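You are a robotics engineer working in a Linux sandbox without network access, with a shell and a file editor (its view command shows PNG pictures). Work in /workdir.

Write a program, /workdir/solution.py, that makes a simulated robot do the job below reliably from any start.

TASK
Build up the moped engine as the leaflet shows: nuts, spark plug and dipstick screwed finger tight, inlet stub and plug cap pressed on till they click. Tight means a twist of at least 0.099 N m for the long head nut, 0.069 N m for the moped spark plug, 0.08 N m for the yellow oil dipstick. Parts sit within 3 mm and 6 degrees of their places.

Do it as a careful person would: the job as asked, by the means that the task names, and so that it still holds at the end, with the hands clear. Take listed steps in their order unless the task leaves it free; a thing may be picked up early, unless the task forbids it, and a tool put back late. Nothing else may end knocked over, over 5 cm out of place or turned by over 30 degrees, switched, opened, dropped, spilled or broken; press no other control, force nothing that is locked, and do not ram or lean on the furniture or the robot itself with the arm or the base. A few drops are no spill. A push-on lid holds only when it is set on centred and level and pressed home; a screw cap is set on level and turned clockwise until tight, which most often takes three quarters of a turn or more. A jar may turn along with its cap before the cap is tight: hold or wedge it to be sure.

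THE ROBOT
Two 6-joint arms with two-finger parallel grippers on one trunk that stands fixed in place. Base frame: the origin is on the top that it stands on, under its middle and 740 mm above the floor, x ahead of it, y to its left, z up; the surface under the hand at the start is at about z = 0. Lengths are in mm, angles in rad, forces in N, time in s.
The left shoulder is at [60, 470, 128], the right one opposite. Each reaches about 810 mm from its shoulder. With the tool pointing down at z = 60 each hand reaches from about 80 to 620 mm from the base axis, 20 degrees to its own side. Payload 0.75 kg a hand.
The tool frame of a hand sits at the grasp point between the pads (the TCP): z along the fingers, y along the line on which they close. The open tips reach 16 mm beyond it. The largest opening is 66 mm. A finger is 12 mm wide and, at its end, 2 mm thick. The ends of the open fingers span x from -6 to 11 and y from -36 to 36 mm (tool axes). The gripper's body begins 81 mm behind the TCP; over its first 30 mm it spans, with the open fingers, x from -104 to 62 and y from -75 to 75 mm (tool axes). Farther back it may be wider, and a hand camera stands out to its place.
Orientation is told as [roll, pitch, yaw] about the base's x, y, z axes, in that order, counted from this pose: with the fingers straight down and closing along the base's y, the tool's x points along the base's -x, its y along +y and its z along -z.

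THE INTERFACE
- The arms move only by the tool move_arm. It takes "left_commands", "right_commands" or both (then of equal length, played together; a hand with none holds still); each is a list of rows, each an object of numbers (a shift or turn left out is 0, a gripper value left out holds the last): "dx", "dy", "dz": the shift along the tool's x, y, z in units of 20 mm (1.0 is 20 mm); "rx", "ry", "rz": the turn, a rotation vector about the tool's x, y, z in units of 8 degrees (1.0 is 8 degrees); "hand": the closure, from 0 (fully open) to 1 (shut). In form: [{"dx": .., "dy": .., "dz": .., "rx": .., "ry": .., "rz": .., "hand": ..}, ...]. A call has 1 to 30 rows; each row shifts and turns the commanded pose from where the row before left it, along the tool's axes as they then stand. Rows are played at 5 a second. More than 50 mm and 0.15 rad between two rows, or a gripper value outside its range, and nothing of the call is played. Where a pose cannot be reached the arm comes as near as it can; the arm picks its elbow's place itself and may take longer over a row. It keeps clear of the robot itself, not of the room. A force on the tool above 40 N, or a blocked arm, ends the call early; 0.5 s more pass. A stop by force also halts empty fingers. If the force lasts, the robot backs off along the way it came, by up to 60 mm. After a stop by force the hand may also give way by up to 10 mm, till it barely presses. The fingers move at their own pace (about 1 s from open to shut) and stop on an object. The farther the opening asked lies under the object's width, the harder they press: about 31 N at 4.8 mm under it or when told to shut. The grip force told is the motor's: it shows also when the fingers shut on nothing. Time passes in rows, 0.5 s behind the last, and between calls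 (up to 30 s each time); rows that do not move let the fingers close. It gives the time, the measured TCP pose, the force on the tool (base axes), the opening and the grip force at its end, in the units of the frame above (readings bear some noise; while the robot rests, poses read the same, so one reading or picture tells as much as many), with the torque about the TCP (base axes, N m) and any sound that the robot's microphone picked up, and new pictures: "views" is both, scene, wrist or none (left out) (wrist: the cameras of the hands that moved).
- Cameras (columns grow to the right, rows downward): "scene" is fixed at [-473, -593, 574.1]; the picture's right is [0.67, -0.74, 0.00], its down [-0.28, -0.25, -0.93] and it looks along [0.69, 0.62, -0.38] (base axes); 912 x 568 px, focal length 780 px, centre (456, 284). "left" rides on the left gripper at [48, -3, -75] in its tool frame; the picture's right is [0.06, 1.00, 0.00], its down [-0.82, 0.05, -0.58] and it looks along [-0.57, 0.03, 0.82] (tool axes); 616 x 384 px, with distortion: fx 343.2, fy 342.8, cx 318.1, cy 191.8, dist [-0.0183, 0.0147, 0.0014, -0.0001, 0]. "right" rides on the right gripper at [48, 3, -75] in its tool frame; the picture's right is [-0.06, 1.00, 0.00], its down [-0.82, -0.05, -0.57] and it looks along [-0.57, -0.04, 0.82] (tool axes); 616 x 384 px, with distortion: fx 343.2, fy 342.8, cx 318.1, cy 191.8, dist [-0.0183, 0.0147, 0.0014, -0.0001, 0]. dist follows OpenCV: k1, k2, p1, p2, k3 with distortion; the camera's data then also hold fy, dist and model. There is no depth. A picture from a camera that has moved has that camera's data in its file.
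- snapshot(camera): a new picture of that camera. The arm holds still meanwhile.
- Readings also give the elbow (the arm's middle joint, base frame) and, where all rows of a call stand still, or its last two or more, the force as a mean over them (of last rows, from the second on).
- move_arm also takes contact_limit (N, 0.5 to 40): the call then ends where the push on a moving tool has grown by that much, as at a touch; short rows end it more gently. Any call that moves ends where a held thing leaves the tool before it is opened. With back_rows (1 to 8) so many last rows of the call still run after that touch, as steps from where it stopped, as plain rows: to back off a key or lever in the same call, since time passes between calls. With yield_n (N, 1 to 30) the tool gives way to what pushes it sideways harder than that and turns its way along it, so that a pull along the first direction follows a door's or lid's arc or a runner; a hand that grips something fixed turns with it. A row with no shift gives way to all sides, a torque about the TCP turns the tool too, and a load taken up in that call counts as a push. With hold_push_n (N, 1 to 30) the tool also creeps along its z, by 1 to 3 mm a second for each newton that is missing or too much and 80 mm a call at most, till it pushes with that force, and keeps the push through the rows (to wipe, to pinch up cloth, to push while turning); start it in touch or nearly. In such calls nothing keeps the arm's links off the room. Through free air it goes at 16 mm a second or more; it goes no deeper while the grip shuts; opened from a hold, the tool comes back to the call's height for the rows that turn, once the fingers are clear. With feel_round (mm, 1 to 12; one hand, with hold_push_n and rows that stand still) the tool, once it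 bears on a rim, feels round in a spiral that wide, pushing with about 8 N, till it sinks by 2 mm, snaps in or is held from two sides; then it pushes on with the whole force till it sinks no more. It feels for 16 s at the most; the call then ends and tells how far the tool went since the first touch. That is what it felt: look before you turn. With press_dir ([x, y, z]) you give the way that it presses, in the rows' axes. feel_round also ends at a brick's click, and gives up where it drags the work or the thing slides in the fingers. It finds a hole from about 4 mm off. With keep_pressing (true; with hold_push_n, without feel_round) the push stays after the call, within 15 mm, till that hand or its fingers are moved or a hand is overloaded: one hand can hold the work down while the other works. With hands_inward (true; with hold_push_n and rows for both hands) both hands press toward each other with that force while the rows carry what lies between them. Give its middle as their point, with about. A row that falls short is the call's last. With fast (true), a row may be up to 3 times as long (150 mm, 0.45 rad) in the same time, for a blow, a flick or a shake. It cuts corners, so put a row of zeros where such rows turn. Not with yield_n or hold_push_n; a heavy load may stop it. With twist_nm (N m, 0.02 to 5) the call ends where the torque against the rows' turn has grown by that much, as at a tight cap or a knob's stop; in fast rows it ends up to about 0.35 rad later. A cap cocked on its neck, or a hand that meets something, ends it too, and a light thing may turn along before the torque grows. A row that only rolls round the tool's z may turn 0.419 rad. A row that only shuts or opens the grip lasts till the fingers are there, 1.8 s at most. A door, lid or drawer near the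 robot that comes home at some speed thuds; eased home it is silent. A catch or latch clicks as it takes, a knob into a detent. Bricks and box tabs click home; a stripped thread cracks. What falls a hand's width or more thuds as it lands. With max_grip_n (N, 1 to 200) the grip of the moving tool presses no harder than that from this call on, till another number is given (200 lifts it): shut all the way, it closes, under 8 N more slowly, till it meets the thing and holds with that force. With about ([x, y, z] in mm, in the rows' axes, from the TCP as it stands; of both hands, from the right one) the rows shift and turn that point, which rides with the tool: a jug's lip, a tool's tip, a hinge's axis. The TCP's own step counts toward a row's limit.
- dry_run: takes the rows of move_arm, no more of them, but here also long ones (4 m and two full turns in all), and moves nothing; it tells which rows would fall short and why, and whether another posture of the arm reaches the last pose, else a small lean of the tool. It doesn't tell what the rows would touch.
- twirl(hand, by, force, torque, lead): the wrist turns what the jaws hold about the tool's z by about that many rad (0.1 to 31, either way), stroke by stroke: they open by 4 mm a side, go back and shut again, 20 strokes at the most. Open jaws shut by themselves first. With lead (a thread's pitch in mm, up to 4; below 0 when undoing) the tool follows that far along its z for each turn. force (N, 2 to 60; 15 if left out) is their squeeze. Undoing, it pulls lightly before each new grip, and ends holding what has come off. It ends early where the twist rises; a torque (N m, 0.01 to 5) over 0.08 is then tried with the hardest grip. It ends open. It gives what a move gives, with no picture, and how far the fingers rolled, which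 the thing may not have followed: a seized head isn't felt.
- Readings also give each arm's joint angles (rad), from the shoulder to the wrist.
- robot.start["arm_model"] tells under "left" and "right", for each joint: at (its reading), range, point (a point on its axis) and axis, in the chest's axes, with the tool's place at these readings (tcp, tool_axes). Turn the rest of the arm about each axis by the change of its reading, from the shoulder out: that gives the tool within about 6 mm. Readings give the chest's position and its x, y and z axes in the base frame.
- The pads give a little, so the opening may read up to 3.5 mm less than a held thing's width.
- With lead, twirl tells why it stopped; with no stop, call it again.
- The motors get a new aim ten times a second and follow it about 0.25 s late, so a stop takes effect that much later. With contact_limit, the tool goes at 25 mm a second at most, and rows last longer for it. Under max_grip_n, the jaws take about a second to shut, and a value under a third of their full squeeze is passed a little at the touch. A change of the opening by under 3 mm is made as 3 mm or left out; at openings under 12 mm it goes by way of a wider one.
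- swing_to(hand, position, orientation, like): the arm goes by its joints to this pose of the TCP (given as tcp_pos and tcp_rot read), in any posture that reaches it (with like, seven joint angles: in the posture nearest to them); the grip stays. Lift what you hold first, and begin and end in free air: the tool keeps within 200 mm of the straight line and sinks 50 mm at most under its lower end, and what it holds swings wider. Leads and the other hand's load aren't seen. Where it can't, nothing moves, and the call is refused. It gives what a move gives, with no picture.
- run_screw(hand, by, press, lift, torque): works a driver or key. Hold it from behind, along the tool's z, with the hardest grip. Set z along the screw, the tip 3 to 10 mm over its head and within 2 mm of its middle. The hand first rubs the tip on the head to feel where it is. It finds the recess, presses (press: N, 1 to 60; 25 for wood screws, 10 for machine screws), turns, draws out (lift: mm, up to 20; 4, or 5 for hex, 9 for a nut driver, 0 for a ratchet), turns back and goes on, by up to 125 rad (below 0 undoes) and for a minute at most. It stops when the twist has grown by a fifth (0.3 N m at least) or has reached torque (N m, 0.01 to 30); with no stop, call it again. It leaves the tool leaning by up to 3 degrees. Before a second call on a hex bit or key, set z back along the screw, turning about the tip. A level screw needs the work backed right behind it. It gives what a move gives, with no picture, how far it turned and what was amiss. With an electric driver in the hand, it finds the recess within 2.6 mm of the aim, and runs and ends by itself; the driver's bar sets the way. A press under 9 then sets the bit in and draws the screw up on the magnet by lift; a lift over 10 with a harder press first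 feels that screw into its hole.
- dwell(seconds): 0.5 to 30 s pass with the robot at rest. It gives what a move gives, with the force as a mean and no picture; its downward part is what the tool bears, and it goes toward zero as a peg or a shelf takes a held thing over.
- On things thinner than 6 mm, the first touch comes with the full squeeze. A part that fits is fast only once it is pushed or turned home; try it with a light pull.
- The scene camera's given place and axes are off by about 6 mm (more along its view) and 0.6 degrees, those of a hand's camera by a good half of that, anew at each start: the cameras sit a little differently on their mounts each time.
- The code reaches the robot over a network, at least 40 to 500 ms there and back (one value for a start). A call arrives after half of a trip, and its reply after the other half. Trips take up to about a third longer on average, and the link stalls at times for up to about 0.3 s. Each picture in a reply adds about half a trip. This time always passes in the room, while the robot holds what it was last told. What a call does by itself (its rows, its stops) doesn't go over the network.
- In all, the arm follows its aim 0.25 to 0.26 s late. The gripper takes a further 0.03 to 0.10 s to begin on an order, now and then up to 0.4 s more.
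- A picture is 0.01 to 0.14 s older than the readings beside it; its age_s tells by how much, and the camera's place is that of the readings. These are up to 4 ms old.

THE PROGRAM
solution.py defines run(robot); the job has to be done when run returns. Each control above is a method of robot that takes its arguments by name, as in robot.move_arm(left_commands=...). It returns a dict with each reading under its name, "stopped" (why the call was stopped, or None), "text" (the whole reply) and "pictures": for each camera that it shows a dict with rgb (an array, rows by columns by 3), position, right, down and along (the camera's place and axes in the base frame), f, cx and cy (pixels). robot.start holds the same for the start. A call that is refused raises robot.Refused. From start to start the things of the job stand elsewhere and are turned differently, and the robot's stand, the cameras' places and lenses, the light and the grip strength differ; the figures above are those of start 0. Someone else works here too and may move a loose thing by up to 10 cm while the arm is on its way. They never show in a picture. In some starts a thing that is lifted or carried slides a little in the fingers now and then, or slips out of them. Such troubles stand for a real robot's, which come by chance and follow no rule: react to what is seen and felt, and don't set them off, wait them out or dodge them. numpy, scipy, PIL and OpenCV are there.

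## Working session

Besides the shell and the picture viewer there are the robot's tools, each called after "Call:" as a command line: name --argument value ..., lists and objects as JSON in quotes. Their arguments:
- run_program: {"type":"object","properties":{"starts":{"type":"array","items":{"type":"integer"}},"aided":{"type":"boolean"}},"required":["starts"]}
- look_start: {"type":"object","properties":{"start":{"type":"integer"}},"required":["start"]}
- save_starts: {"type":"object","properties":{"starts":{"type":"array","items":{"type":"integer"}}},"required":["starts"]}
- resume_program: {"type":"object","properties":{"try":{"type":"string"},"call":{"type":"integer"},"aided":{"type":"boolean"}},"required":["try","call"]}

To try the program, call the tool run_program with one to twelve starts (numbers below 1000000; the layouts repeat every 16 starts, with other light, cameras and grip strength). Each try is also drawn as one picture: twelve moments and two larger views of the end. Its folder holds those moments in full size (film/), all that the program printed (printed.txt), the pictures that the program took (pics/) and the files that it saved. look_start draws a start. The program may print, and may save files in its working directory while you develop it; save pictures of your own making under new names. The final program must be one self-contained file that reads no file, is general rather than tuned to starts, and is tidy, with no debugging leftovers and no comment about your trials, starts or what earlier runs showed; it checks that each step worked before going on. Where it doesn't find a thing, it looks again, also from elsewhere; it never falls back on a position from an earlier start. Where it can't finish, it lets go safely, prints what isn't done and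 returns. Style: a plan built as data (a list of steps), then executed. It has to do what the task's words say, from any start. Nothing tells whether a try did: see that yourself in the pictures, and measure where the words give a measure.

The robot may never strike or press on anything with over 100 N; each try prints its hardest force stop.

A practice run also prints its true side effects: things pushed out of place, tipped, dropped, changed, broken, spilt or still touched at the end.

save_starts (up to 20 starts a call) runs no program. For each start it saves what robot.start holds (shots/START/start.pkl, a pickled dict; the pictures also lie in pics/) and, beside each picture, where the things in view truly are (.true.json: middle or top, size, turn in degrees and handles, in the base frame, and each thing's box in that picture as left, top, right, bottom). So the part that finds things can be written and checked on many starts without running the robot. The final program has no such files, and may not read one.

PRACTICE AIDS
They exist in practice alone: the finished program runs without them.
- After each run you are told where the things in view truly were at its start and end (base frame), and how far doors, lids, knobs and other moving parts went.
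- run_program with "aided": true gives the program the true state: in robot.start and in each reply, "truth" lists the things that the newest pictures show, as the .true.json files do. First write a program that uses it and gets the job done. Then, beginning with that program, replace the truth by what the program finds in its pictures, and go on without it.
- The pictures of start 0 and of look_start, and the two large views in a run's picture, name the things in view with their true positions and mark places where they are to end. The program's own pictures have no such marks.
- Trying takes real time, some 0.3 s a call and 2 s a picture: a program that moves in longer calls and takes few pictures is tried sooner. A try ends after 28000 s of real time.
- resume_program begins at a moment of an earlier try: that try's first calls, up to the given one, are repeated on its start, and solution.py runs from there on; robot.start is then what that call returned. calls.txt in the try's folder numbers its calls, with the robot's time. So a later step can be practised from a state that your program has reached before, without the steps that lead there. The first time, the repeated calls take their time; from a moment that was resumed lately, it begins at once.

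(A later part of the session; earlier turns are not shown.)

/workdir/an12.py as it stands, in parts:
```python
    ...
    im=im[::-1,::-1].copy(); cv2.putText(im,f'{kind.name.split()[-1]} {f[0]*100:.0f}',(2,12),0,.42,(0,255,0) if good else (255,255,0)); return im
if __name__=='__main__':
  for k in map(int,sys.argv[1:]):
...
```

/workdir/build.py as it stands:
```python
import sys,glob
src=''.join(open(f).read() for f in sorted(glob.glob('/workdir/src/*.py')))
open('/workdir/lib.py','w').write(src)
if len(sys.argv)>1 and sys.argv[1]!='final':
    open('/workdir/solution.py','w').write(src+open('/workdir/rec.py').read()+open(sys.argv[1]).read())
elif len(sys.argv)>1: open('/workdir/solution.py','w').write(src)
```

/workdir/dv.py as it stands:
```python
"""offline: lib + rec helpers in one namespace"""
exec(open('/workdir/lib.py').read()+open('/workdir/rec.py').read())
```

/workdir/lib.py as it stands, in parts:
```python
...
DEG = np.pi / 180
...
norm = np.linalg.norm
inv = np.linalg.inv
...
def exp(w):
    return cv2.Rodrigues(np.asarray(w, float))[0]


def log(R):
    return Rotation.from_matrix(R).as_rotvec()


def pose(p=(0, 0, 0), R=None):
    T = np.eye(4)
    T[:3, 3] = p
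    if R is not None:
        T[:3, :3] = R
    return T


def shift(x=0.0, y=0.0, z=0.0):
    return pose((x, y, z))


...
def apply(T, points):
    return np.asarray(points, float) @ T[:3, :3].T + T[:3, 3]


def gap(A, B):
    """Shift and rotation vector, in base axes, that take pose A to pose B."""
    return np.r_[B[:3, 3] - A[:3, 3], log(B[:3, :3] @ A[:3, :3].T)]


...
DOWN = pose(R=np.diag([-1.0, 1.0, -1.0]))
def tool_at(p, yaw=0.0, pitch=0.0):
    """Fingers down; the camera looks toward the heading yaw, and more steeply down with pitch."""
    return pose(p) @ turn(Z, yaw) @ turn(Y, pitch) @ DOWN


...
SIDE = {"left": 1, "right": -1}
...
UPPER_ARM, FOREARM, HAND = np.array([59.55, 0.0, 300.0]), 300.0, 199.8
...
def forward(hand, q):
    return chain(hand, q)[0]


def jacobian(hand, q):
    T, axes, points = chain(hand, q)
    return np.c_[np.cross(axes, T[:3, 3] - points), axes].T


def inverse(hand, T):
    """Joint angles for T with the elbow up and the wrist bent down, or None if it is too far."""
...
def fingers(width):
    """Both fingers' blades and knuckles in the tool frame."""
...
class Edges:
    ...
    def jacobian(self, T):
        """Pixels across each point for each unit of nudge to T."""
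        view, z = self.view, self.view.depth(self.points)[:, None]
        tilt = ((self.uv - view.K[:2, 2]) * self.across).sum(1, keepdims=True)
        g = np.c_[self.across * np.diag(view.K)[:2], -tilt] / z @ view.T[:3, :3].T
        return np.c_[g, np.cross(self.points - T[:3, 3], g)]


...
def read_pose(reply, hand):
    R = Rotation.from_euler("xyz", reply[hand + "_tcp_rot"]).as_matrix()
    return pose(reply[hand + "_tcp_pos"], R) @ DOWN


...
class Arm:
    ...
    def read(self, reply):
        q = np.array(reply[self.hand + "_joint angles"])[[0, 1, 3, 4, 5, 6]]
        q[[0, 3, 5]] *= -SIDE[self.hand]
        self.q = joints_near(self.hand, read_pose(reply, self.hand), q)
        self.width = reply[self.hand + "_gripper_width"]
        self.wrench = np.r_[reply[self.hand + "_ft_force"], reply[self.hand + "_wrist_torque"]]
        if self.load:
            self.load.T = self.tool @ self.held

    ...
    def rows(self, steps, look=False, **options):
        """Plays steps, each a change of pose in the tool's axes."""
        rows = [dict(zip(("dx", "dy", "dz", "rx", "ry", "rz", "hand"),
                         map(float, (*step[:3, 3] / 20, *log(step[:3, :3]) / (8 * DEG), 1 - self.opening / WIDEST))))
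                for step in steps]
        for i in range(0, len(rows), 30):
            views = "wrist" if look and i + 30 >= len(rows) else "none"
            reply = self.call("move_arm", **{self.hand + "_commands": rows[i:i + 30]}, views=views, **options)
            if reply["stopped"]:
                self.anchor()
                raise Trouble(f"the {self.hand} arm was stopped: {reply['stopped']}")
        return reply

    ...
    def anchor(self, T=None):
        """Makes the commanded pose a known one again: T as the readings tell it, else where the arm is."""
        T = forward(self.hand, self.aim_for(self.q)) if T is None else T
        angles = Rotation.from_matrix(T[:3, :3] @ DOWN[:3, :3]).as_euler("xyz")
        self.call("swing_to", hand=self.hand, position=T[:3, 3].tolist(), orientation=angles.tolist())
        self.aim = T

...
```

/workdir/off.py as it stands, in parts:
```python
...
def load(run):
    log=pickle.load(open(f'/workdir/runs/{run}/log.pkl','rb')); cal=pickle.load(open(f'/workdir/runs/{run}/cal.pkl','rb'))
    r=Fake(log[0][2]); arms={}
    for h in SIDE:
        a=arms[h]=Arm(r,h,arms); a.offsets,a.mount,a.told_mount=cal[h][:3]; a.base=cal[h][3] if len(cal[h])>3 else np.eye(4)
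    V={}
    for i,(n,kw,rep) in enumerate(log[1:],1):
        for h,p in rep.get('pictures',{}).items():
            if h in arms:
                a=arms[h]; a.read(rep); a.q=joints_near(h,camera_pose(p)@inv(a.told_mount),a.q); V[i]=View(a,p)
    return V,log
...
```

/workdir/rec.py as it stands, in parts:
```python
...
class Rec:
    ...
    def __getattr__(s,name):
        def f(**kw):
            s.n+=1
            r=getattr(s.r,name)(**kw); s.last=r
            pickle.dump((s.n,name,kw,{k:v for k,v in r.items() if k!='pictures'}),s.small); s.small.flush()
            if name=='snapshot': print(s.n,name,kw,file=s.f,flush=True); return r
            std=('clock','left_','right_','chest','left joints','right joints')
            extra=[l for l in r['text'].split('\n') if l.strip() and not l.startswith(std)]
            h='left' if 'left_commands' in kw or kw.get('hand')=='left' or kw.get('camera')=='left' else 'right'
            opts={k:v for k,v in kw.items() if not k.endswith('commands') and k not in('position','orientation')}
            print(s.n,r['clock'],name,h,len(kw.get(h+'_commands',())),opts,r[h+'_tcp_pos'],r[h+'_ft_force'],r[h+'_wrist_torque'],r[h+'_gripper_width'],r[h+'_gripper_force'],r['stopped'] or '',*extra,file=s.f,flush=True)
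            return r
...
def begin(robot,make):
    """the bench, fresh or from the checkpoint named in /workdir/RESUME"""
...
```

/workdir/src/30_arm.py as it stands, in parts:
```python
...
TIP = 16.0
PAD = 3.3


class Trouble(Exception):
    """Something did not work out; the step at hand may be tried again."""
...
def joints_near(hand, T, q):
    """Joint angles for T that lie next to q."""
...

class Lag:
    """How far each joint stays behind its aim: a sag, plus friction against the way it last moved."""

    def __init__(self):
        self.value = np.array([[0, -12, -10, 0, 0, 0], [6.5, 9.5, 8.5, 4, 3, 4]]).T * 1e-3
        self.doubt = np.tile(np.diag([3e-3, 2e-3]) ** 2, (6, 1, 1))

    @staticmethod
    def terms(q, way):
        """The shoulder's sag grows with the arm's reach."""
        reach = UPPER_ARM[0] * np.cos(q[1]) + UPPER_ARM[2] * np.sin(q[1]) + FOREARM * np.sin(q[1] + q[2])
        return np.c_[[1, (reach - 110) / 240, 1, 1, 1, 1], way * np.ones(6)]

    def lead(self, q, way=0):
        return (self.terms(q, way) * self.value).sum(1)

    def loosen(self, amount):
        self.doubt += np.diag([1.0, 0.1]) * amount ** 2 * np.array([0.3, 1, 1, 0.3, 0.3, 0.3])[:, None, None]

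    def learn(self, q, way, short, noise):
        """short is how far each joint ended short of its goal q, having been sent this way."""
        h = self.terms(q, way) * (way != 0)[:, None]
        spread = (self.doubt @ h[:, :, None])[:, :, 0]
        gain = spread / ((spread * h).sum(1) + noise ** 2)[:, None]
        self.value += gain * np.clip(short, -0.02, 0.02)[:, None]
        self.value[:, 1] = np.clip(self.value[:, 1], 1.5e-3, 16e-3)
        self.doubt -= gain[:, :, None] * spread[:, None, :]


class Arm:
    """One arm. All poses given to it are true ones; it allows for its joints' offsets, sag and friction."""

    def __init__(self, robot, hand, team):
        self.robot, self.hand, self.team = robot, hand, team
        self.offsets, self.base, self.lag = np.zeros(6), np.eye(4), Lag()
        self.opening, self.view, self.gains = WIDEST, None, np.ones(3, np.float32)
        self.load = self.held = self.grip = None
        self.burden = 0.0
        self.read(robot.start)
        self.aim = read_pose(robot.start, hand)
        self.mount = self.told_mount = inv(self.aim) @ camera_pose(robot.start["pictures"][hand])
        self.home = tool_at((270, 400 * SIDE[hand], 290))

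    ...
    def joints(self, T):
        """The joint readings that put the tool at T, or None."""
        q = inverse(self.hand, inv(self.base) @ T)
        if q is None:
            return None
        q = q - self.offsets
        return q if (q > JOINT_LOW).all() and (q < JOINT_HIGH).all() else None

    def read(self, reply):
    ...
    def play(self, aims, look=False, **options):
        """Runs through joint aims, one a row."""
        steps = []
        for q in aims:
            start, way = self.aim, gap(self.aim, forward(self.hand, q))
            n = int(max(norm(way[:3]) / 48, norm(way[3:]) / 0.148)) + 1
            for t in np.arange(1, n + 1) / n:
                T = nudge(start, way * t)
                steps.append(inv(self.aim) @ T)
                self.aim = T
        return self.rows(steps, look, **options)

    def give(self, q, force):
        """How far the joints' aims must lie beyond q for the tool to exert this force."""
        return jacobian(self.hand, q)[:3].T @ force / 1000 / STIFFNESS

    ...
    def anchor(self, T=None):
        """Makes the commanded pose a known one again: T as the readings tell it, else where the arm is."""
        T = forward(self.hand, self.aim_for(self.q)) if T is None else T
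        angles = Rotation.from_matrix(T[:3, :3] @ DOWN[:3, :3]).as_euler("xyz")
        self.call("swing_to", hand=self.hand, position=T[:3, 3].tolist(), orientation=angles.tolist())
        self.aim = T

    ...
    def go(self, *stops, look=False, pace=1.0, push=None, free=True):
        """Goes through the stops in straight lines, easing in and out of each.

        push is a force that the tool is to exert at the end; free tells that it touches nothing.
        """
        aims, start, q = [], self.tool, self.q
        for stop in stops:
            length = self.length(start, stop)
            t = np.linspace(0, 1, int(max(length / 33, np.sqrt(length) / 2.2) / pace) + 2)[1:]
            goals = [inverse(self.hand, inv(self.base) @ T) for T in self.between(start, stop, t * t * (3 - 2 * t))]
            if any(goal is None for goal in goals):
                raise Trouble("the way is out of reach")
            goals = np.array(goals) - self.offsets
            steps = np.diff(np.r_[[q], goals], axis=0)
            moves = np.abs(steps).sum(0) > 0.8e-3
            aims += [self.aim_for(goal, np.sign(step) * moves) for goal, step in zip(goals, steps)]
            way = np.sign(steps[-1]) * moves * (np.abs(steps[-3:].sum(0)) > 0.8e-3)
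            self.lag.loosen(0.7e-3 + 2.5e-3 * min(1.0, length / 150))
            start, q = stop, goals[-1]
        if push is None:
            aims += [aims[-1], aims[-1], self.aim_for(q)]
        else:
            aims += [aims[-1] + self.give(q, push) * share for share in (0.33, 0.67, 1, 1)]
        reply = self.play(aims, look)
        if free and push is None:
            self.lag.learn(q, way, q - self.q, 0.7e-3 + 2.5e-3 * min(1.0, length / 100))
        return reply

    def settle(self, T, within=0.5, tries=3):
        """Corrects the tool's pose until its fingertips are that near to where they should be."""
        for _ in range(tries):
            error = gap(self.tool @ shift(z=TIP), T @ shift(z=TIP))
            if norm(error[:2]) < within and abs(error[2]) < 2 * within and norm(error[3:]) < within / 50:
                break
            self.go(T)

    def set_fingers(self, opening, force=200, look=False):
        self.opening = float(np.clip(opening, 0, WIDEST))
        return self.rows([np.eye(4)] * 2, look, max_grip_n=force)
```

```bash
cd /workdir
python3 - <<'E'
p='/workdir/src/30_arm.py'; s=open(p).read()
old=s[s.index('class Lag:'):s.index('class Arm:')]
new='''class Lag:
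    """How far each joint stays behind its aim: a sag, plus friction against the way it last moved."""

    def __init__(self):
        self.value = np.array([0, -12, -10, 0, 0, 0, 5.5, 9.5, 8.5, 3.5, 3, 4]) * 1e-3
        self.doubt = np.diag(np.repeat([3e-3, 2e-3], 6) ** 2)

    @property
    def friction(self):
        return self.value[6:]

    @staticmethod
    def terms(q, way):
        """The shoulder's sag grows with the arm's reach."""
        reach = UPPER_ARM[0] * np.cos(q[1]) + UPPER_ARM[2] * np.sin(q[1]) + FOREARM * np.sin(q[1] + q[2])
        return np.c_[np.diag([1, (reach - 110) / 240, 1, 1, 1, 1]), np.diag(way * np.ones(6))]

    def lead(self, q, way=0):
        return self.terms(q, way) @ self.value

    def learn(self, hand, q, way, short, distance):
        """short is how far each joint ended short of its goal q, having been sent this way over that distance."""
        self.doubt += np.diag(np.array([0.3, 1, 1, 0.3, 0.3, 0.3] + [0.1] * 6) * (0.4e-3 + 1e-5 * min(distance, 200)) ** 2)
        H, shake = self.terms(q, way)[way != 0], (inv(jacobian(hand, q)) * TREMOR)[way != 0]
        gain = self.doubt @ H.T @ inv(H @ self.doubt @ H.T + shake @ shake.T + np.eye(len(H)) * TICK ** 2)
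        self.value += gain @ short[way != 0]
        self.value[6:] = np.clip(self.friction, 1.5e-3, 16e-3)
        self.doubt -= gain @ H @ self.doubt


'''
s=s.replace(old,new)
s=s.replace("PAD = 3.3\n","PAD = 3.3\nTICK = 1.5e-3\nTREMOR = np.repeat([0.5, 2.5e-3], 3)\n")
s=s.replace("        self.burden = 0.0\n","        self.burden, self.strain = 0.0, np.zeros(6)\n")
s=s.replace("        self.aim = T\n\n    def between","        self.aim, self.strain = T, np.zeros(6)\n\n    def between")
old=s[s.index("            way = np.sign(steps[-1]) * moves"):s.index("    def set_fingers")]
new='''            start, q = stop, goals[-1]
        self.strain = np.sign(steps[-1]) * moves
        if push is None:
            aims += [aims[-1]]
        else:
            aims += [aims[-1] + self.give(q, push) * share for share in (0.33, 0.67, 1, 1)]
        reply = self.play(aims, look)
        if free and push is None:
            clearly = np.abs((steps * self.strain).clip(0).sum(0)) > 0.01
            self.lag.learn(self.hand, q, self.strain * clearly, q - self.q, length)
        return reply

    def inch(self, T, look=False):
        """One small correction toward T. strain tells how near each joint is to breaking loose, from -1 to 1."""
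        goal, before = self.joints(T), self.q
        if goal is None:
            raise Trouble("a pose is out of reach")
        way = np.sign(goal - before) * (np.abs(goal - before) > 0.6 * TICK)
        change = (goal - before) * np.abs(way) + way * np.maximum(0.8 - way * self.strain, 0) * self.lag.friction
        self.play([joints_near(self.hand, self.aim, before) + change], look)
        moved = self.q - before
        unmoved = np.where(way != 0, np.clip(self.strain + change / self.lag.friction, -0.65, 0.65), self.strain)
        self.strain = np.where(np.abs(moved) > 0.6 * TICK, np.sign(moved), unmoved)

    def miss(self, T):
        """How far the fingertips are from where they should be with the tool at T, in that pose's axes."""
        return apply(inv(T) @ self.tool, Z * TIP) - Z * TIP

    def settle(self, T, within=0.5, tries=6):
        """Corrects the tool's pose until its fingertips are that near to where they should be."""
        for _ in range(tries):
            if norm(self.miss(T) * (1, 1, 0.5)) < within:
                break
            self.inch(T)

'''
s=s.replace(old,new)
open(p,'w').write(s)
E
cat > exp/e8.py <<'E'
def run(robot):
    b,resumed=begin(robot,Bench)
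    for arm in b.arms.values(): arm.anchor(arm.home)
    rng=np.random.default_rng(0)
    for hand,spots in (('left',[(320,70,250),(267,130,250),(330,200,250),(110,-100,60)]),('right',[(295,-41,190),(225,-230,90)])):
        arm=b.arms[hand]
        for p in spots*2:
            T=tool_at(p,-SIDE[hand]*1.0+rng.uniform(-1,1))
            arm.go(shift(*rng.uniform(-40,40,2),20)@T if p[2]>200 else shift(z=60)@T) if hand=='right' or p[2]>200 else arm.go(tool_at((110,0,260),-1.3),shift(z=60)@T)
            arm.go(T); e=[arm.miss(T)]
            for i in range(6):
                if norm(e[-1]*(1,1,.5))<.35: break
                arm.inch(T); e.append(arm.miss(T))
            print(hand,p,'settle',' '.join(f'{norm(x[:2]):.1f}/{x[2]:.1f}' for x in e)); e=[]
            for i in range(1,9):
                U=T@shift(z=i*1.0); arm.inch(U); e.append(arm.miss(U))
            print('      down',' '.join(f'{norm(x[:2]):.1f}/{x[2]:.1f}' for x in e))
            if p[2]<200: arm.go(shift(z=150)@T if p[2]<100 else shift(z=50)@T)
        arm.go(tool_at((150,100*SIDE[hand],280)),arm.home); print(arm.lag.value*1e3)
E
sed -i 's/arm.go(shift(\*rng.uniform(-40,40,2),20)@T/arm.go(shift(*rng.uniform(-30,10,1),*rng.uniform(0,30,1),15)@T/' exp/e8.py; python3 build.py exp/e8.py
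```

```text
(no output)
```

Call:
run_program --starts '[1]'

```text
start 1: the program crashed; ended at 76 s after 66 calls; force stops 0; side effects: none; picture: runs/022_start1/film.png
truly, at the start (base frame, mm): green base gasket middle [349.0, 432.0, 25.0], turned -84.0 degrees; cylinder barrel middle [150.0, 224.0, 35.0], turned 47.0 degrees; copper head gasket middle [458.0, 443.0, 25.0], turned -84.0 degrees; cylinder head middle [324.0, 265.0, 18.0], turned -65.0 degrees; thick head washer middle [225.0, -152.0, 22.0], turned -90.0 degrees; thick head washer middle [225.0, -192.0, 22.0], turned -90.0 degrees; thick head washer middle [225.0, -232.0, 22.0], turned -90.0 degrees; thick head washer middle [225.0, -272.0, 22.0], turned -90.0 degrees; reed valve block middle [134.0, -90.0, 23.0], turned 28.0 degrees; long head nut middle [146.0, 121.0, 7.0], turned 104.0 degrees; long head nut middle [125.0, 57.0, 7.0], turned 137.0 degrees; long head nut middle [315.0, -317.0, 19.0], turned 85.0 degrees; long head nut middle [154.0, -13.0, 7.0], turned -129.0 degrees; black inlet stub middle [172.0, -244.0, 16.0], turned -81.0 degrees; yellow oil dipstick middle [406.0, -79.0, 24.0], turned -9.0 degrees; moped spark plug middle [381.0, -240.0, 64.0], turned -90.0 degrees
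truly, at the end (base frame, mm): green base gasket middle [349.0, 432.0, 25.0], turned -84.0 degrees; cylinder barrel middle [150.0, 224.0, 35.0], turned 47.0 degrees; copper head gasket middle [458.0, 443.0, 25.0], turned -84.0 degrees; cylinder head middle [324.0, 265.0, 18.0], turned -65.0 degrees; thick head washer middle [225.0, -152.0, 22.0], turned -90.0 degrees; thick head washer middle [225.0, -192.0, 22.0], turned -90.0 degrees; thick head washer middle [225.0, -232.0, 22.0], turned -90.0 degrees; thick head washer middle [225.0, -272.0, 22.0], turned -90.0 degrees; reed valve block middle [134.0, -90.0, 23.0], turned 28.0 degrees; long head nut middle [125.0, 57.0, 7.0], turned 137.0 degrees; long head nut middle [315.0, -317.0, 19.0], turned 85.0 degrees; black inlet stub middle [172.0, -244.0, 16.0], turned -81.0 degrees; yellow oil dipstick middle [406.0, -79.0, 24.0], turned -9.0 degrees; moped spark plug middle [381.0, -240.0, 64.0], turned -90.0 degrees; red plug cap middle [401.0, -115.0, 10.0], turned -107.0 degrees; jet needle middle [375.0, -433.0, 44.0], turned -90.0 degrees
left (320, 70, 250) settle 0.7/-0.4 0.6/-0.4 1.9/4.8 1.9/0.1 0.6/-5.3 0.4/-1.5 1.3/2.1
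      down 2.4/0.8 0.6/-0.6 1.4/-1.3 2.9/-2.9 1.6/-3.4 0.7/0.8 0.3/1.1 0.6/0.2
left (267, 130, 250) settle 1.5/-1.1 1.7/0.9 0.6/0.4 0.8/-0.8 0.4/3.2 2.3/1.4 4.1/-5.8
      down 2.8/0.5 0.9/-0.1 0.6/0.2 1.8/3.0 2.5/-2.6 1.4/-1.4 0.8/0.9 0.9/1.4
left (330, 200, 250) settle 1.4/-0.0 1.3/1.3 0.7/0.8 1.0/-1.3 0.5/-0.6 1.4/-0.2 1.9/-0.3
      down 0.5/0.3 0.5/-0.5 0.7/-0.5 0.6/-0.1 1.8/6.4 2.4/1.1 2.7/4.3 1.6/-0.6
left (110, -100, 60) settle 0.7/6.4 3.0/4.4 3.3/-3.7 2.8/2.9 1.2/-5.8 1.3/9.4 2.0/-1.4
      down 2.4/6.4 1.6/-3.0 2.3/-1.6 2.0/2.4 2.1/5.5 6.2/-7.7 1.3/0.7 0.2/-4.6
Traceback (most recent call last):
  File "solution.py", line 1844, in run
    if p[2]<200: arm.go(shift(z=150)@T if p[2]<100 else shift(z=50)@T)
                 ~~~~~~^^^^^^^^^^^^^^^^^^^^^^^^^^^^^^^^^^^^^^^^^^^^^^^
  File "solution.py", line 613, in go
    length = self.length(start, stop)
  File "solution.py", line 602, in length
    raise Trouble("a pose is out of reach")
<run_path>.Trouble: a pose is out of reach
```

```bash
cd /workdir && cat runs/022_start1/printed.txt
```

```text
left (320, 70, 250) settle 0.7/-0.4 0.6/-0.4 1.9/4.8 1.9/0.1 0.6/-5.3 0.4/-1.5 1.3/2.1
      down 2.4/0.8 0.6/-0.6 1.4/-1.3 2.9/-2.9 1.6/-3.4 0.7/0.8 0.3/1.1 0.6/0.2
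left (267, 130, 250) settle 1.5/-1.1 1.7/0.9 0.6/0.4 0.8/-0.8 0.4/3.2 2.3/1.4 4.1/-5.8
      down 2.8/0.5 0.9/-0.1 0.6/0.2 1.8/3.0 2.5/-2.6 1.4/-1.4 0.8/0.9 0.9/1.4
left (330, 200, 250) settle 1.4/-0.0 1.3/1.3 0.7/0.8 1.0/-1.3 0.5/-0.6 1.4/-0.2 1.9/-0.3
      down 0.5/0.3 0.5/-0.5 0.7/-0.5 0.6/-0.1 1.8/6.4 2.4/1.1 2.7/4.3 1.6/-0.6
left (110, -100, 60) settle 0.7/6.4 3.0/4.4 3.3/-3.7 2.8/2.9 1.2/-5.8 1.3/9.4 2.0/-1.4
      down 2.4/6.4 1.6/-3.0 2.3/-1.6 2.0/2.4 2.1/5.5 6.2/-7.7 1.3/0.7 0.2/-4.6
Traceback (most recent call last):
  File "solution.py", line 1844, in run
    if p[2]<200: arm.go(shift(z=150)@T if p[2]<100 else shift(z=50)@T)
                 ~~~~~~^^^^^^^^^^^^^^^^^^^^^^^^^^^^^^^^^^^^^^^^^^^^^^^
  File "solution.py", line 613, in go
    length = self.length(start, stop)
  File "solution.py", line 602, in length
    raise Trouble("a pose is out of reach")
<run_path>.Trouble: a pose is out of reach
```

```bash
cd /workdir && cat > an18.py <<'E'
exec(open('dv.py').read())
def replay(run):
    f=open(f'runs/{run}/log.pkl','rb'); aim={}; out=[]
    while True:
        try: n,name,kw,r=pickle.load(f)
        except EOFError: break
        if name=='swing_to':
            aim[kw['hand']]=pose(kw['position'],Rotation.from_euler('xyz',kw['orientation']).as_matrix())@DOWN
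        if name=='move_arm':
            h='left' if 'left_commands' in kw else 'right'
            if h not in aim: continue
            path=[]
            for row in kw[h+'_commands']:
                aim[h]=aim[h]@pose(20*np.array([row[k] for k in('dx','dy','dz')]),exp(8*DEG*np.array([row[k] for k in('rx','ry','rz')]))); path.append(inverse(h,aim[h]))
            q=np.array(r[h+'_joint angles'])[[0,1,3,4,5,6]]; q[[0,3,5]]*=-SIDE[h]; q=joints_near(h,read_pose(r,h),q)
            out.append((n,h,path,q,r))
    return out
if __name__=='__main__':
    np.set_printoptions(formatter={'float':lambda x:f'{x:6.1f}'})
    pa=pq=None
    for n,h,path,q,r in replay(sys.argv[1]):
        a=path[-1]; J=[0,1,2,4]
        if pa is not None and len(path)==1: print(n,'daim',(a-pa)[J]*1e3,'dq',(q-pq)[J]*1e3,'aim-q',(a-q)[J]*1e3,r[h+'_ft_force'])
        else: print(n,'go',len(path),' '*66,(a-q)[J]*1e3)
        pa,pq=a,q
E
python3 an18.py 022_start1
```

```text
3 go 12                                                                    [   3.0   -9.0  -20.8    6.4]
4 go 4                                                                    [   6.1   -9.2  -19.7    0.5]
5 daim [  -7.9    1.4   -1.0    8.5] dq [   0.4    1.9   -3.1    4.1] aim-q [  -2.2   -9.6  -17.5    4.9] [-1.9, 1.1, -2.4]
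6 daim [  -2.7   -0.0   17.5   -6.6] dq [  -1.0    3.6   12.0   -8.4] aim-q [  -4.0  -13.2  -12.0    6.6] [1.8, -2.4, 1.8]
7 daim [  -1.3  -20.8  -25.3   12.7] dq [  -1.6  -11.3    2.3    3.1] aim-q [  -3.6  -22.8  -39.7   16.3] [0.5, -0.5, -1.6]
8 daim [   0.0   23.9  -27.7    4.2] dq [  -1.1    0.7  -19.8    3.9] aim-q [  -2.5    0.5  -47.6   16.5] [-2.6, 3.7, -2.3]
9 daim [   7.6    7.9   23.0   -0.0] dq [   0.6    3.5    7.4    0.1] aim-q [   4.4    4.9  -32.0   16.4] [0.2, -0.6, 1.2]
10 daim [   0.0    3.1    0.0   -0.0] dq [   0.5    4.4    5.2    3.4] aim-q [   3.9    3.6  -37.2   13.0] [-2.7, 2.9, -2.3]
11 daim [   0.0  -19.5    0.0  -13.2] dq [  -0.4   -0.3   -0.5  -13.6] aim-q [   4.3  -15.6  -36.7   13.4] [1.2, -1.7, -0.5]
12 daim [   0.0   -5.3    7.1    7.0] dq [   0.3   -2.2    2.2    3.3] aim-q [   4.0  -18.7  -31.8   17.1] [1.5, -2.5, 0.9]
13 daim [   0.0   -3.1   10.6  -11.6] dq [   0.4    1.8   -2.0   -1.9] aim-q [   3.6  -23.6  -19.2    7.3] [2.7, -5.1, 2.1]
14 daim [   0.0  -23.0   33.7   -8.6] dq [  -0.3  -20.2   31.0  -11.0] aim-q [   3.9  -26.5  -16.5    9.7] [3.8, -5.4, 2.8]
15 daim [  -0.0   29.3  -22.5   -1.9] dq [   0.5    6.4   -8.6   -1.4] aim-q [   3.4   -3.6  -30.4    9.2] [-2.7, 4.4, -3.0]
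16 daim [   0.0    4.9   22.5   -4.8] dq [  -0.1    4.4   10.7   -7.1] aim-q [   3.5   -3.1  -18.5   11.4] [-0.2, -0.2, 1.8]
17 daim [  -0.0   -0.0    1.9   -2.0] dq [  -0.1    0.1    4.4   -2.8] aim-q [   3.6   -3.2  -21.0   12.2] [0.1, -0.3, 1.7]
18 daim [   0.0  -18.8    3.0   -3.4] dq [   0.2    1.4   -1.9   -0.5] aim-q [   3.4  -23.4  -16.0    9.3] [1.9, -5.1, 2.3]
19 go 15                                                                    [   4.7  -22.1   -9.7    4.5]
20 go 4                                                                    [  -4.1   -5.1  -18.3   -4.6]
21 daim [  -4.0   -0.0   16.6   -5.0] dq [  -1.8    1.0    5.4  -13.8] aim-q [  -6.3   -6.1   -7.1    4.2] [1.4, -0.8, 1.7]
22 daim [  -2.2    0.0  -16.9   14.3] dq [  -6.6    2.0   -4.3   13.4] aim-q [  -1.8   -8.0  -19.8    5.1] [-1.3, 2.4, -1.6]
23 daim [  11.9  -20.9   15.5  -10.1] dq [   5.3   -1.0   -2.7    1.3] aim-q [   4.9  -27.9   -1.6   -6.3] [0.7, -2.4, -0.9]
24 daim [   0.0   -1.1   18.2  -11.4] dq [   0.5    0.8   12.3  -11.6] aim-q [   4.4  -29.9    4.3   -6.1] [1.9, -5.1, 1.6]
25 daim [  -8.8   -3.5  -22.3   11.2] dq [   1.4   -5.8    1.7    4.7] aim-q [  -5.7  -27.5  -19.6    0.4] [-0.2, 1.1, -1.3]
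26 daim [ -10.1   22.7  -24.0    1.0] dq [ -11.3   -0.1  -23.9   -1.2] aim-q [  -4.6   -4.8  -19.6    2.6] [-1.2, 2.1, -1.8]
27 daim [  16.1    5.1   32.0   -1.3] dq [   2.8    8.6   12.8    0.4] aim-q [   8.7   -8.3   -0.5    0.9] [-0.1, 0.1, 1.6]
28 daim [   5.8  -24.3    9.0   -5.6] dq [   6.4   -3.4    5.8    0.5] aim-q [   8.2  -29.2    2.7   -5.1] [3.4, -4.2, 1.9]
29 daim [   0.0   -2.5    7.0   -9.5] dq [   3.7   -3.8    9.4  -11.5] aim-q [   4.5  -27.9    0.2   -3.2] [1.6, -3.5, 1.7]
30 daim [ -11.7   19.8    1.4   -1.0] dq [  -1.1   -0.6   13.5  -12.0] aim-q [  -6.1   -7.5  -11.8    7.8] [1.1, -0.9, 1.3]
31 daim [  -3.1    2.8  -22.4   13.1] dq [  -3.7    0.3  -15.8   23.2] aim-q [  -5.5   -5.1  -18.4   -2.3] [-1.3, 3.3, -2.2]
32 daim [   0.0    0.0   25.4  -24.6] dq [  -0.6   -0.0    7.4  -22.0] aim-q [  -4.9   -5.0   -0.4   -5.0] [0.1, -0.2, 1.1]
33 daim [   8.7    0.0    7.6    0.0] dq [   0.1    0.3   10.7   -6.4] aim-q [   3.6   -5.3   -3.5    1.4] [-0.3, -0.1, 0.9]
34 daim [   1.7    0.0    0.0    7.9] dq [   2.9    2.1    2.2    5.7] aim-q [   2.3   -7.5   -5.6    3.6] [-0.7, -0.1, 0.4]
35 go 15                                                                    [   6.0  -25.9  -14.1   -3.3]
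36 go 4                                                                    [  -1.7   -8.5    1.5   -3.3]
37 daim [  -0.0  -22.3    6.0   -1.3] dq [   0.1   -1.2    5.8   -4.7] aim-q [  -1.8  -29.6    1.7    0.0] [2.7, -3.0, 1.9]
38 daim [   0.0   -3.5    0.0    6.1] dq [  -0.2   -1.3    0.0    6.3] aim-q [  -1.6  -31.9    1.6   -0.2] [1.3, -2.7, 0.7]
39 daim [   0.0   -2.2    0.0   -5.6] dq [   0.4   -6.4    1.1   -1.7] aim-q [  -2.0  -27.7    0.5   -4.1] [1.8, -3.0, 2.0]
40 daim [  -0.0   21.7  -15.4   -1.2] dq [  -1.3    2.1   -0.3   -4.8] aim-q [  -0.7   -8.1  -14.6   -0.5] [-1.8, 2.0, -1.8]
41 daim [   9.1    2.1   -0.0    6.3] dq [   3.8    1.0    0.1    7.0] aim-q [   4.6   -7.0  -14.6   -1.1] [-3.1, 2.1, -2.0]
42 daim [  -9.9    1.0    0.0   -6.1] dq [  -1.9    2.0   -2.9   -5.1] aim-q [  -3.4   -8.0  -11.7   -2.1] [-1.3, 1.3, -2.3]
43 daim [  -0.0  -18.9   20.4   -1.7] dq [  -0.5    0.0    5.3   -0.3] aim-q [  -2.9  -26.9    3.4   -3.5] [2.7, -3.1, 1.1]
44 daim [  -0.0   -3.1    4.4   -5.0] dq [  -0.5   -0.6    1.4   -0.8] aim-q [  -2.4  -29.4    6.4   -7.7] [1.8, -2.6, 2.1]
45 daim [   0.0   -2.8    6.7   -7.6] dq [  -0.5   -4.3    8.8   -9.5] aim-q [  -1.8  -27.9    4.3   -5.8] [3.1, -2.9, 1.7]
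46 daim [   8.8   20.2    1.6   -1.3] dq [   1.4   -1.4    6.4   -5.1] aim-q [   5.5   -6.3   -0.4   -2.0] [0.8, -1.0, 1.3]
47 daim [   0.0   21.3  -15.5    0.0] dq [   4.5   19.5    0.1   -0.6] aim-q [   1.0   -4.5  -16.1   -1.4] [-1.9, 1.8, -0.7]
48 daim [ -12.4  -33.6   14.1   -2.4] dq [  -3.3  -10.5   -0.9   -2.6] aim-q [  -8.2  -27.6   -1.1   -1.2] [2.5, -2.3, 1.6]
49 daim [  -1.5   -5.8   21.4   -3.2] dq [  -5.8   -6.8   22.8   -7.9] aim-q [  -3.9  -26.6   -2.4    3.5] [2.2, -2.8, 1.7]
50 daim [  11.9   -0.0  -26.5    4.0] dq [   2.8   -1.8  -10.7    5.5] aim-q [   5.2  -24.7  -18.3    1.9] [-0.1, 0.4, -1.8]
51 go 25                                                                    [  -4.7  -13.8  -12.7   -2.3]
52 go 5                                                                    [  -1.1  -28.5    8.3   -4.0]
53 daim [  10.8  -34.5   10.3   -2.1] dq [   2.5   -5.0    2.9   12.7] aim-q [   7.2  -58.1   15.7  -18.8] [0.2, -0.5, -2.3]
54 daim [   0.0  -11.6    7.4  -17.4] dq [   0.8  -11.8   -4.5  -17.4] aim-q [   6.4  -57.9   27.5  -18.8] [0.0, -6.0, -0.4]
55 daim [   0.0   -0.0   26.9    5.4] dq [  -0.4   -7.8   36.8   -7.5] aim-q [   6.8  -50.1   17.6   -6.0] [0.2, -8.2, -0.2]
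56 daim [   0.0   26.0  -40.0   12.8] dq [   0.8   -3.0  -23.4   18.0] aim-q [   6.0  -21.1    1.0  -11.2] [-1.3, 6.8, -1.0]
57 daim [  -9.5   29.0   -1.6  -10.6] dq [  -0.0   26.4    0.3  -10.7] aim-q [  -3.4  -18.6   -0.9  -11.1] [-0.7, 5.9, 0.6]
58 daim [  -1.9  -33.4   -3.2    5.5] dq [  -0.9   -0.3  -35.5   22.8] aim-q [  -4.4  -51.7   31.5  -28.4] [-0.1, 3.5, -0.8]
59 daim [   0.0  -16.5   51.7  -25.9] dq [  -2.1  -18.9   65.5  -42.8] aim-q [  -2.3  -49.3   17.7  -11.4] [0.2, -8.7, -1.1]
60 daim [  10.2   22.1  -40.9   19.2] dq [  -0.4   -0.6  -27.0   17.3] aim-q [   8.3  -26.6    3.7   -9.6] [0.6, 5.5, -1.5]
61 daim [   3.0    6.4   19.0   -6.7] dq [   6.5    2.0    4.2   -4.2] aim-q [   4.8  -22.2   18.5  -12.1] [-0.7, -1.8, 0.6]
62 daim [ -12.6    3.2    2.7   -2.9] dq [  -2.9   -0.9   18.4   -9.5] aim-q [  -4.8  -18.2    2.7   -5.5] [0.4, -3.8, 0.8]
63 daim [  -1.3   22.3  -28.0    6.2] dq [  -3.3    6.6    1.0   -3.0] aim-q [  -2.8   -2.5  -26.3    3.8] [0.5, 6.9, -0.2]
64 daim [  10.4  -20.0  -26.2    6.2] dq [   0.5    3.7  -47.5   11.4] aim-q [   7.1  -26.1   -5.0   -1.5] [0.2, -4.0, 0.6]
65 daim [   2.3  -23.4   54.1  -13.7] dq [   0.7  -10.1   50.4  -15.6] aim-q [   8.7  -39.4   -1.3    0.3] [1.5, -8.0, 0.2]
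66 daim [   0.0   23.0  -23.6    4.2] dq [   0.1   -3.2   -8.3    3.7] aim-q [   8.6  -13.2  -16.7    0.9] [-0.9, 6.4, -1.5]
```

```bash
cd /workdir && cat > an19.py <<'E'
exec(open('an18.py').read().split("if __name__")[0])
np.set_printoptions(formatter={'float':lambda x:f'{x:6.1f}'})
for run in sys.argv[1:]:
  pq={}
  for n,h,path,q,r in replay(run):
    if len(path)>=8 and all(p is not None for p in path):
        d=path[-4]-path[-6]; way=np.sign(d)*(abs(d)>1e-3)
        res=path[-1]-q+way*np.array([5,11,9,3.5,3,4])*1e-3*0
        # relax row present: aim = goal+sag ; joints stay at goal if model is right
        print(n,h[0],len(path),(path[-1]-q)*1e3,way.astype(int).tolist(),gap(forward(h,q),forward(h,path[-1]))*[1,1,1,1e3,1e3,1e3])
E
python3 an19.py 013_start1 | cut -c1-170 | head -50
```

```text
3 l 8 [   1.5   -1.8  -16.9   -0.7    5.4    5.9] [1, 1, 1, 1, 1, 1] [   1.6    0.2    4.6   -2.1  -13.4   -4.0]
4 l 13 [   3.7  -11.7  -13.2    1.5    1.0   -2.1] [-1, 1, -1, -1, -1, 1] [   0.5    1.3    7.9   -7.4  -22.5    5.9]
5 l 11 [   3.7   -6.1  -19.6    0.3    5.9    1.0] [-1, 1, -1, 1, 1, 1] [   1.2    0.8    7.5  -10.7  -16.6    3.8]
6 l 17 [   1.7  -12.0   -8.7   -2.1   -1.4   -3.2] [0, -1, 1, -1, 0, -1] [   0.0    0.0    5.2  -12.9  -17.4    4.8]
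7 l 13 [  -2.7   -2.9  -11.4   -4.1   -0.0   -5.8] [-1, -1, 1, 1, -1, 1] [  -0.3   -2.0    3.4  -13.5   -5.0    2.6]
8 l 13 [   1.3  -14.9   -2.1   -2.9    2.0    3.2] [-1, 1, -1, -1, -1, -1] [  -1.1    1.6    4.9  -15.9   -5.1   -2.4]
9 l 17 [   0.7  -18.2   -7.1    1.4    2.6    1.3] [-1, 1, -1, 1, 1, 1] [   0.1    1.7    8.2  -21.8   -7.0   -0.5]
10 l 17 [  -0.8  -23.5    4.1   -0.8   -1.9    6.5] [1, 1, -1, -1, -1, -1] [  -2.8    2.8    8.0  -19.5  -12.2   -6.6]
11 l 10 [  -1.5  -23.0    3.7   -2.4   -3.7   -0.8] [1, 1, -1, 1, 1, 1] [  -3.0    1.6    8.8  -18.3  -14.0   -1.4]
12 l 16 [   2.5  -24.3   -1.2    1.9    0.1    1.5] [-1, -1, 1, 1, -1, -1] [   0.1    4.3   10.4  -23.1   -9.3    1.5]
13 l 10 [  -0.3  -12.0  -10.0    2.3    2.6    2.4] [1, -1, 1, -1, -1, -1] [  -0.3    0.9    7.3  -13.5  -13.8   -2.0]
14 l 30 [   6.3   -5.7  -14.5   -1.8   -2.8    8.5] [1, 1, 0, -1, -1, 1] [   2.7    0.4    6.4  -15.3  -17.4   -2.5]
16 l 19 [   1.6   -3.2   -7.2    2.7   -0.7    1.8] [1, -1, 1, 0, 1, -1] [   0.8    0.7    2.8   -1.0  -11.3    0.4]
17 r 8 [   0.5  -11.1   -8.8    2.7   -0.7    3.3] [1, 1, -1, 1, 1, 1] [  -0.0    0.7    4.8   11.0  -16.8   -2.7]
18 r 9 [  -0.2  -16.8   -8.5    6.7   -2.7    2.6] [-1, 1, -1, -1, 1, -1] [  -0.4    1.1    8.7   15.7  -23.5   -2.3]
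19 r 15 [  -5.8  -10.6  -12.9    5.8    0.1   -6.3] [1, -1, 1, -1, -1, -1] [   1.2   -0.2    8.3   17.8  -16.4    0.7]
20 r 9 [  -1.2  -13.8  -14.0   -0.2   -2.4   -2.6] [1, 1, -1, -1, 1, -1] [   0.6   -0.2    9.5   20.8  -21.8    1.4]
21 r 10 [  -3.2  -17.4   -8.6    2.2   -1.7    1.6] [1, 1, -1, 1, 1, 1] [   0.0   -1.5    9.8   21.4  -17.4   -4.3]
22 r 9 [  -3.0  -23.7    3.1    3.1   -8.1   -3.0] [1, -1, 1, 1, -1, 1] [  -0.9   -2.0    8.5   25.9  -14.0   -1.9]
23 r 17 [  -1.2  -13.0  -15.8    1.6    2.3    1.2] [1, -1, 1, -1, 1, -1] [   0.2    0.4    8.4   25.8   -5.8   -2.0]
24 r 17 [   1.0   -8.0  -13.5    6.2    7.4    4.5] [-1, -1, 1, 1, -1, 1] [  -1.3    0.3    6.6   13.9   -1.3    0.0]
25 r 12 [  -2.2   -5.4   -8.9    2.8    3.7   -6.0] [-1, -1, 1, -1, 1, -1] [  -0.1    0.2    3.3   11.5   -1.9    4.1]
26 r 13 [  -1.7  -14.2  -12.4   -0.0    5.3   -3.5] [1, 1, -1, -1, -1, 1] [   0.1   -2.0    9.7   19.2   -7.0    0.0]
27 r 20 [   1.1   -9.3  -13.5   -0.3   -0.4    2.5] [-1, -1, 1, 1, 1, -1] [   0.4    1.0    7.4   17.1  -15.7   -1.4]
28 r 30 [  -4.9   -6.6  -14.4   -2.6   -0.4    3.5] [0, 1, -1, -1, 1, 1] [   2.7   -0.6    6.8   14.2  -16.6   -8.7]
30 r 12 [   5.5   -1.9  -10.5   -0.7   -2.1    1.2] [-1, -1, 1, 1, 1, -1] [   1.1    1.5    3.5    3.9  -14.0    4.1]
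31 r 28 [   4.5  -15.1   -8.9  -16.9   -6.0   13.7] [1, 1, -1, 1, -1, 1] [  -0.2    2.1   11.7   26.5  -14.7    0.9]
32 l 30 [  -0.8    0.4  -16.8    6.0  -11.5    8.5] [-1, 1, -1, 1, -1, 1] [   1.3   -3.5    8.4  -20.6  -17.5  -10.1]
33 l 13 [  -1.7   -7.7  -20.7   -1.1   -1.8    5.6] [1, 1, -1, -1, -1, 1] [  -0.9   -0.7   13.2  -27.2  -10.4   -5.5]
35 r 30 [   2.8  -19.3   -9.1  -14.5    1.2    8.2] [0, 0, 0, 0, 0, -1] [   0.0    0.8   12.7   23.6  -15.3    2.4]
36 r 30 [   4.4  -21.6   -9.0  -14.9    7.9    6.8] [0, 0, 0, 0, 0, -1] [  -1.1    0.0   12.8   19.0  -15.2    5.4]
37 r 9 [  -0.4  -14.8  -17.3    7.5    9.6   -0.0] [0, 0, 0, 0, 0, -1] [   0.2    2.0   12.9   23.6   -0.0   -2.8]
```

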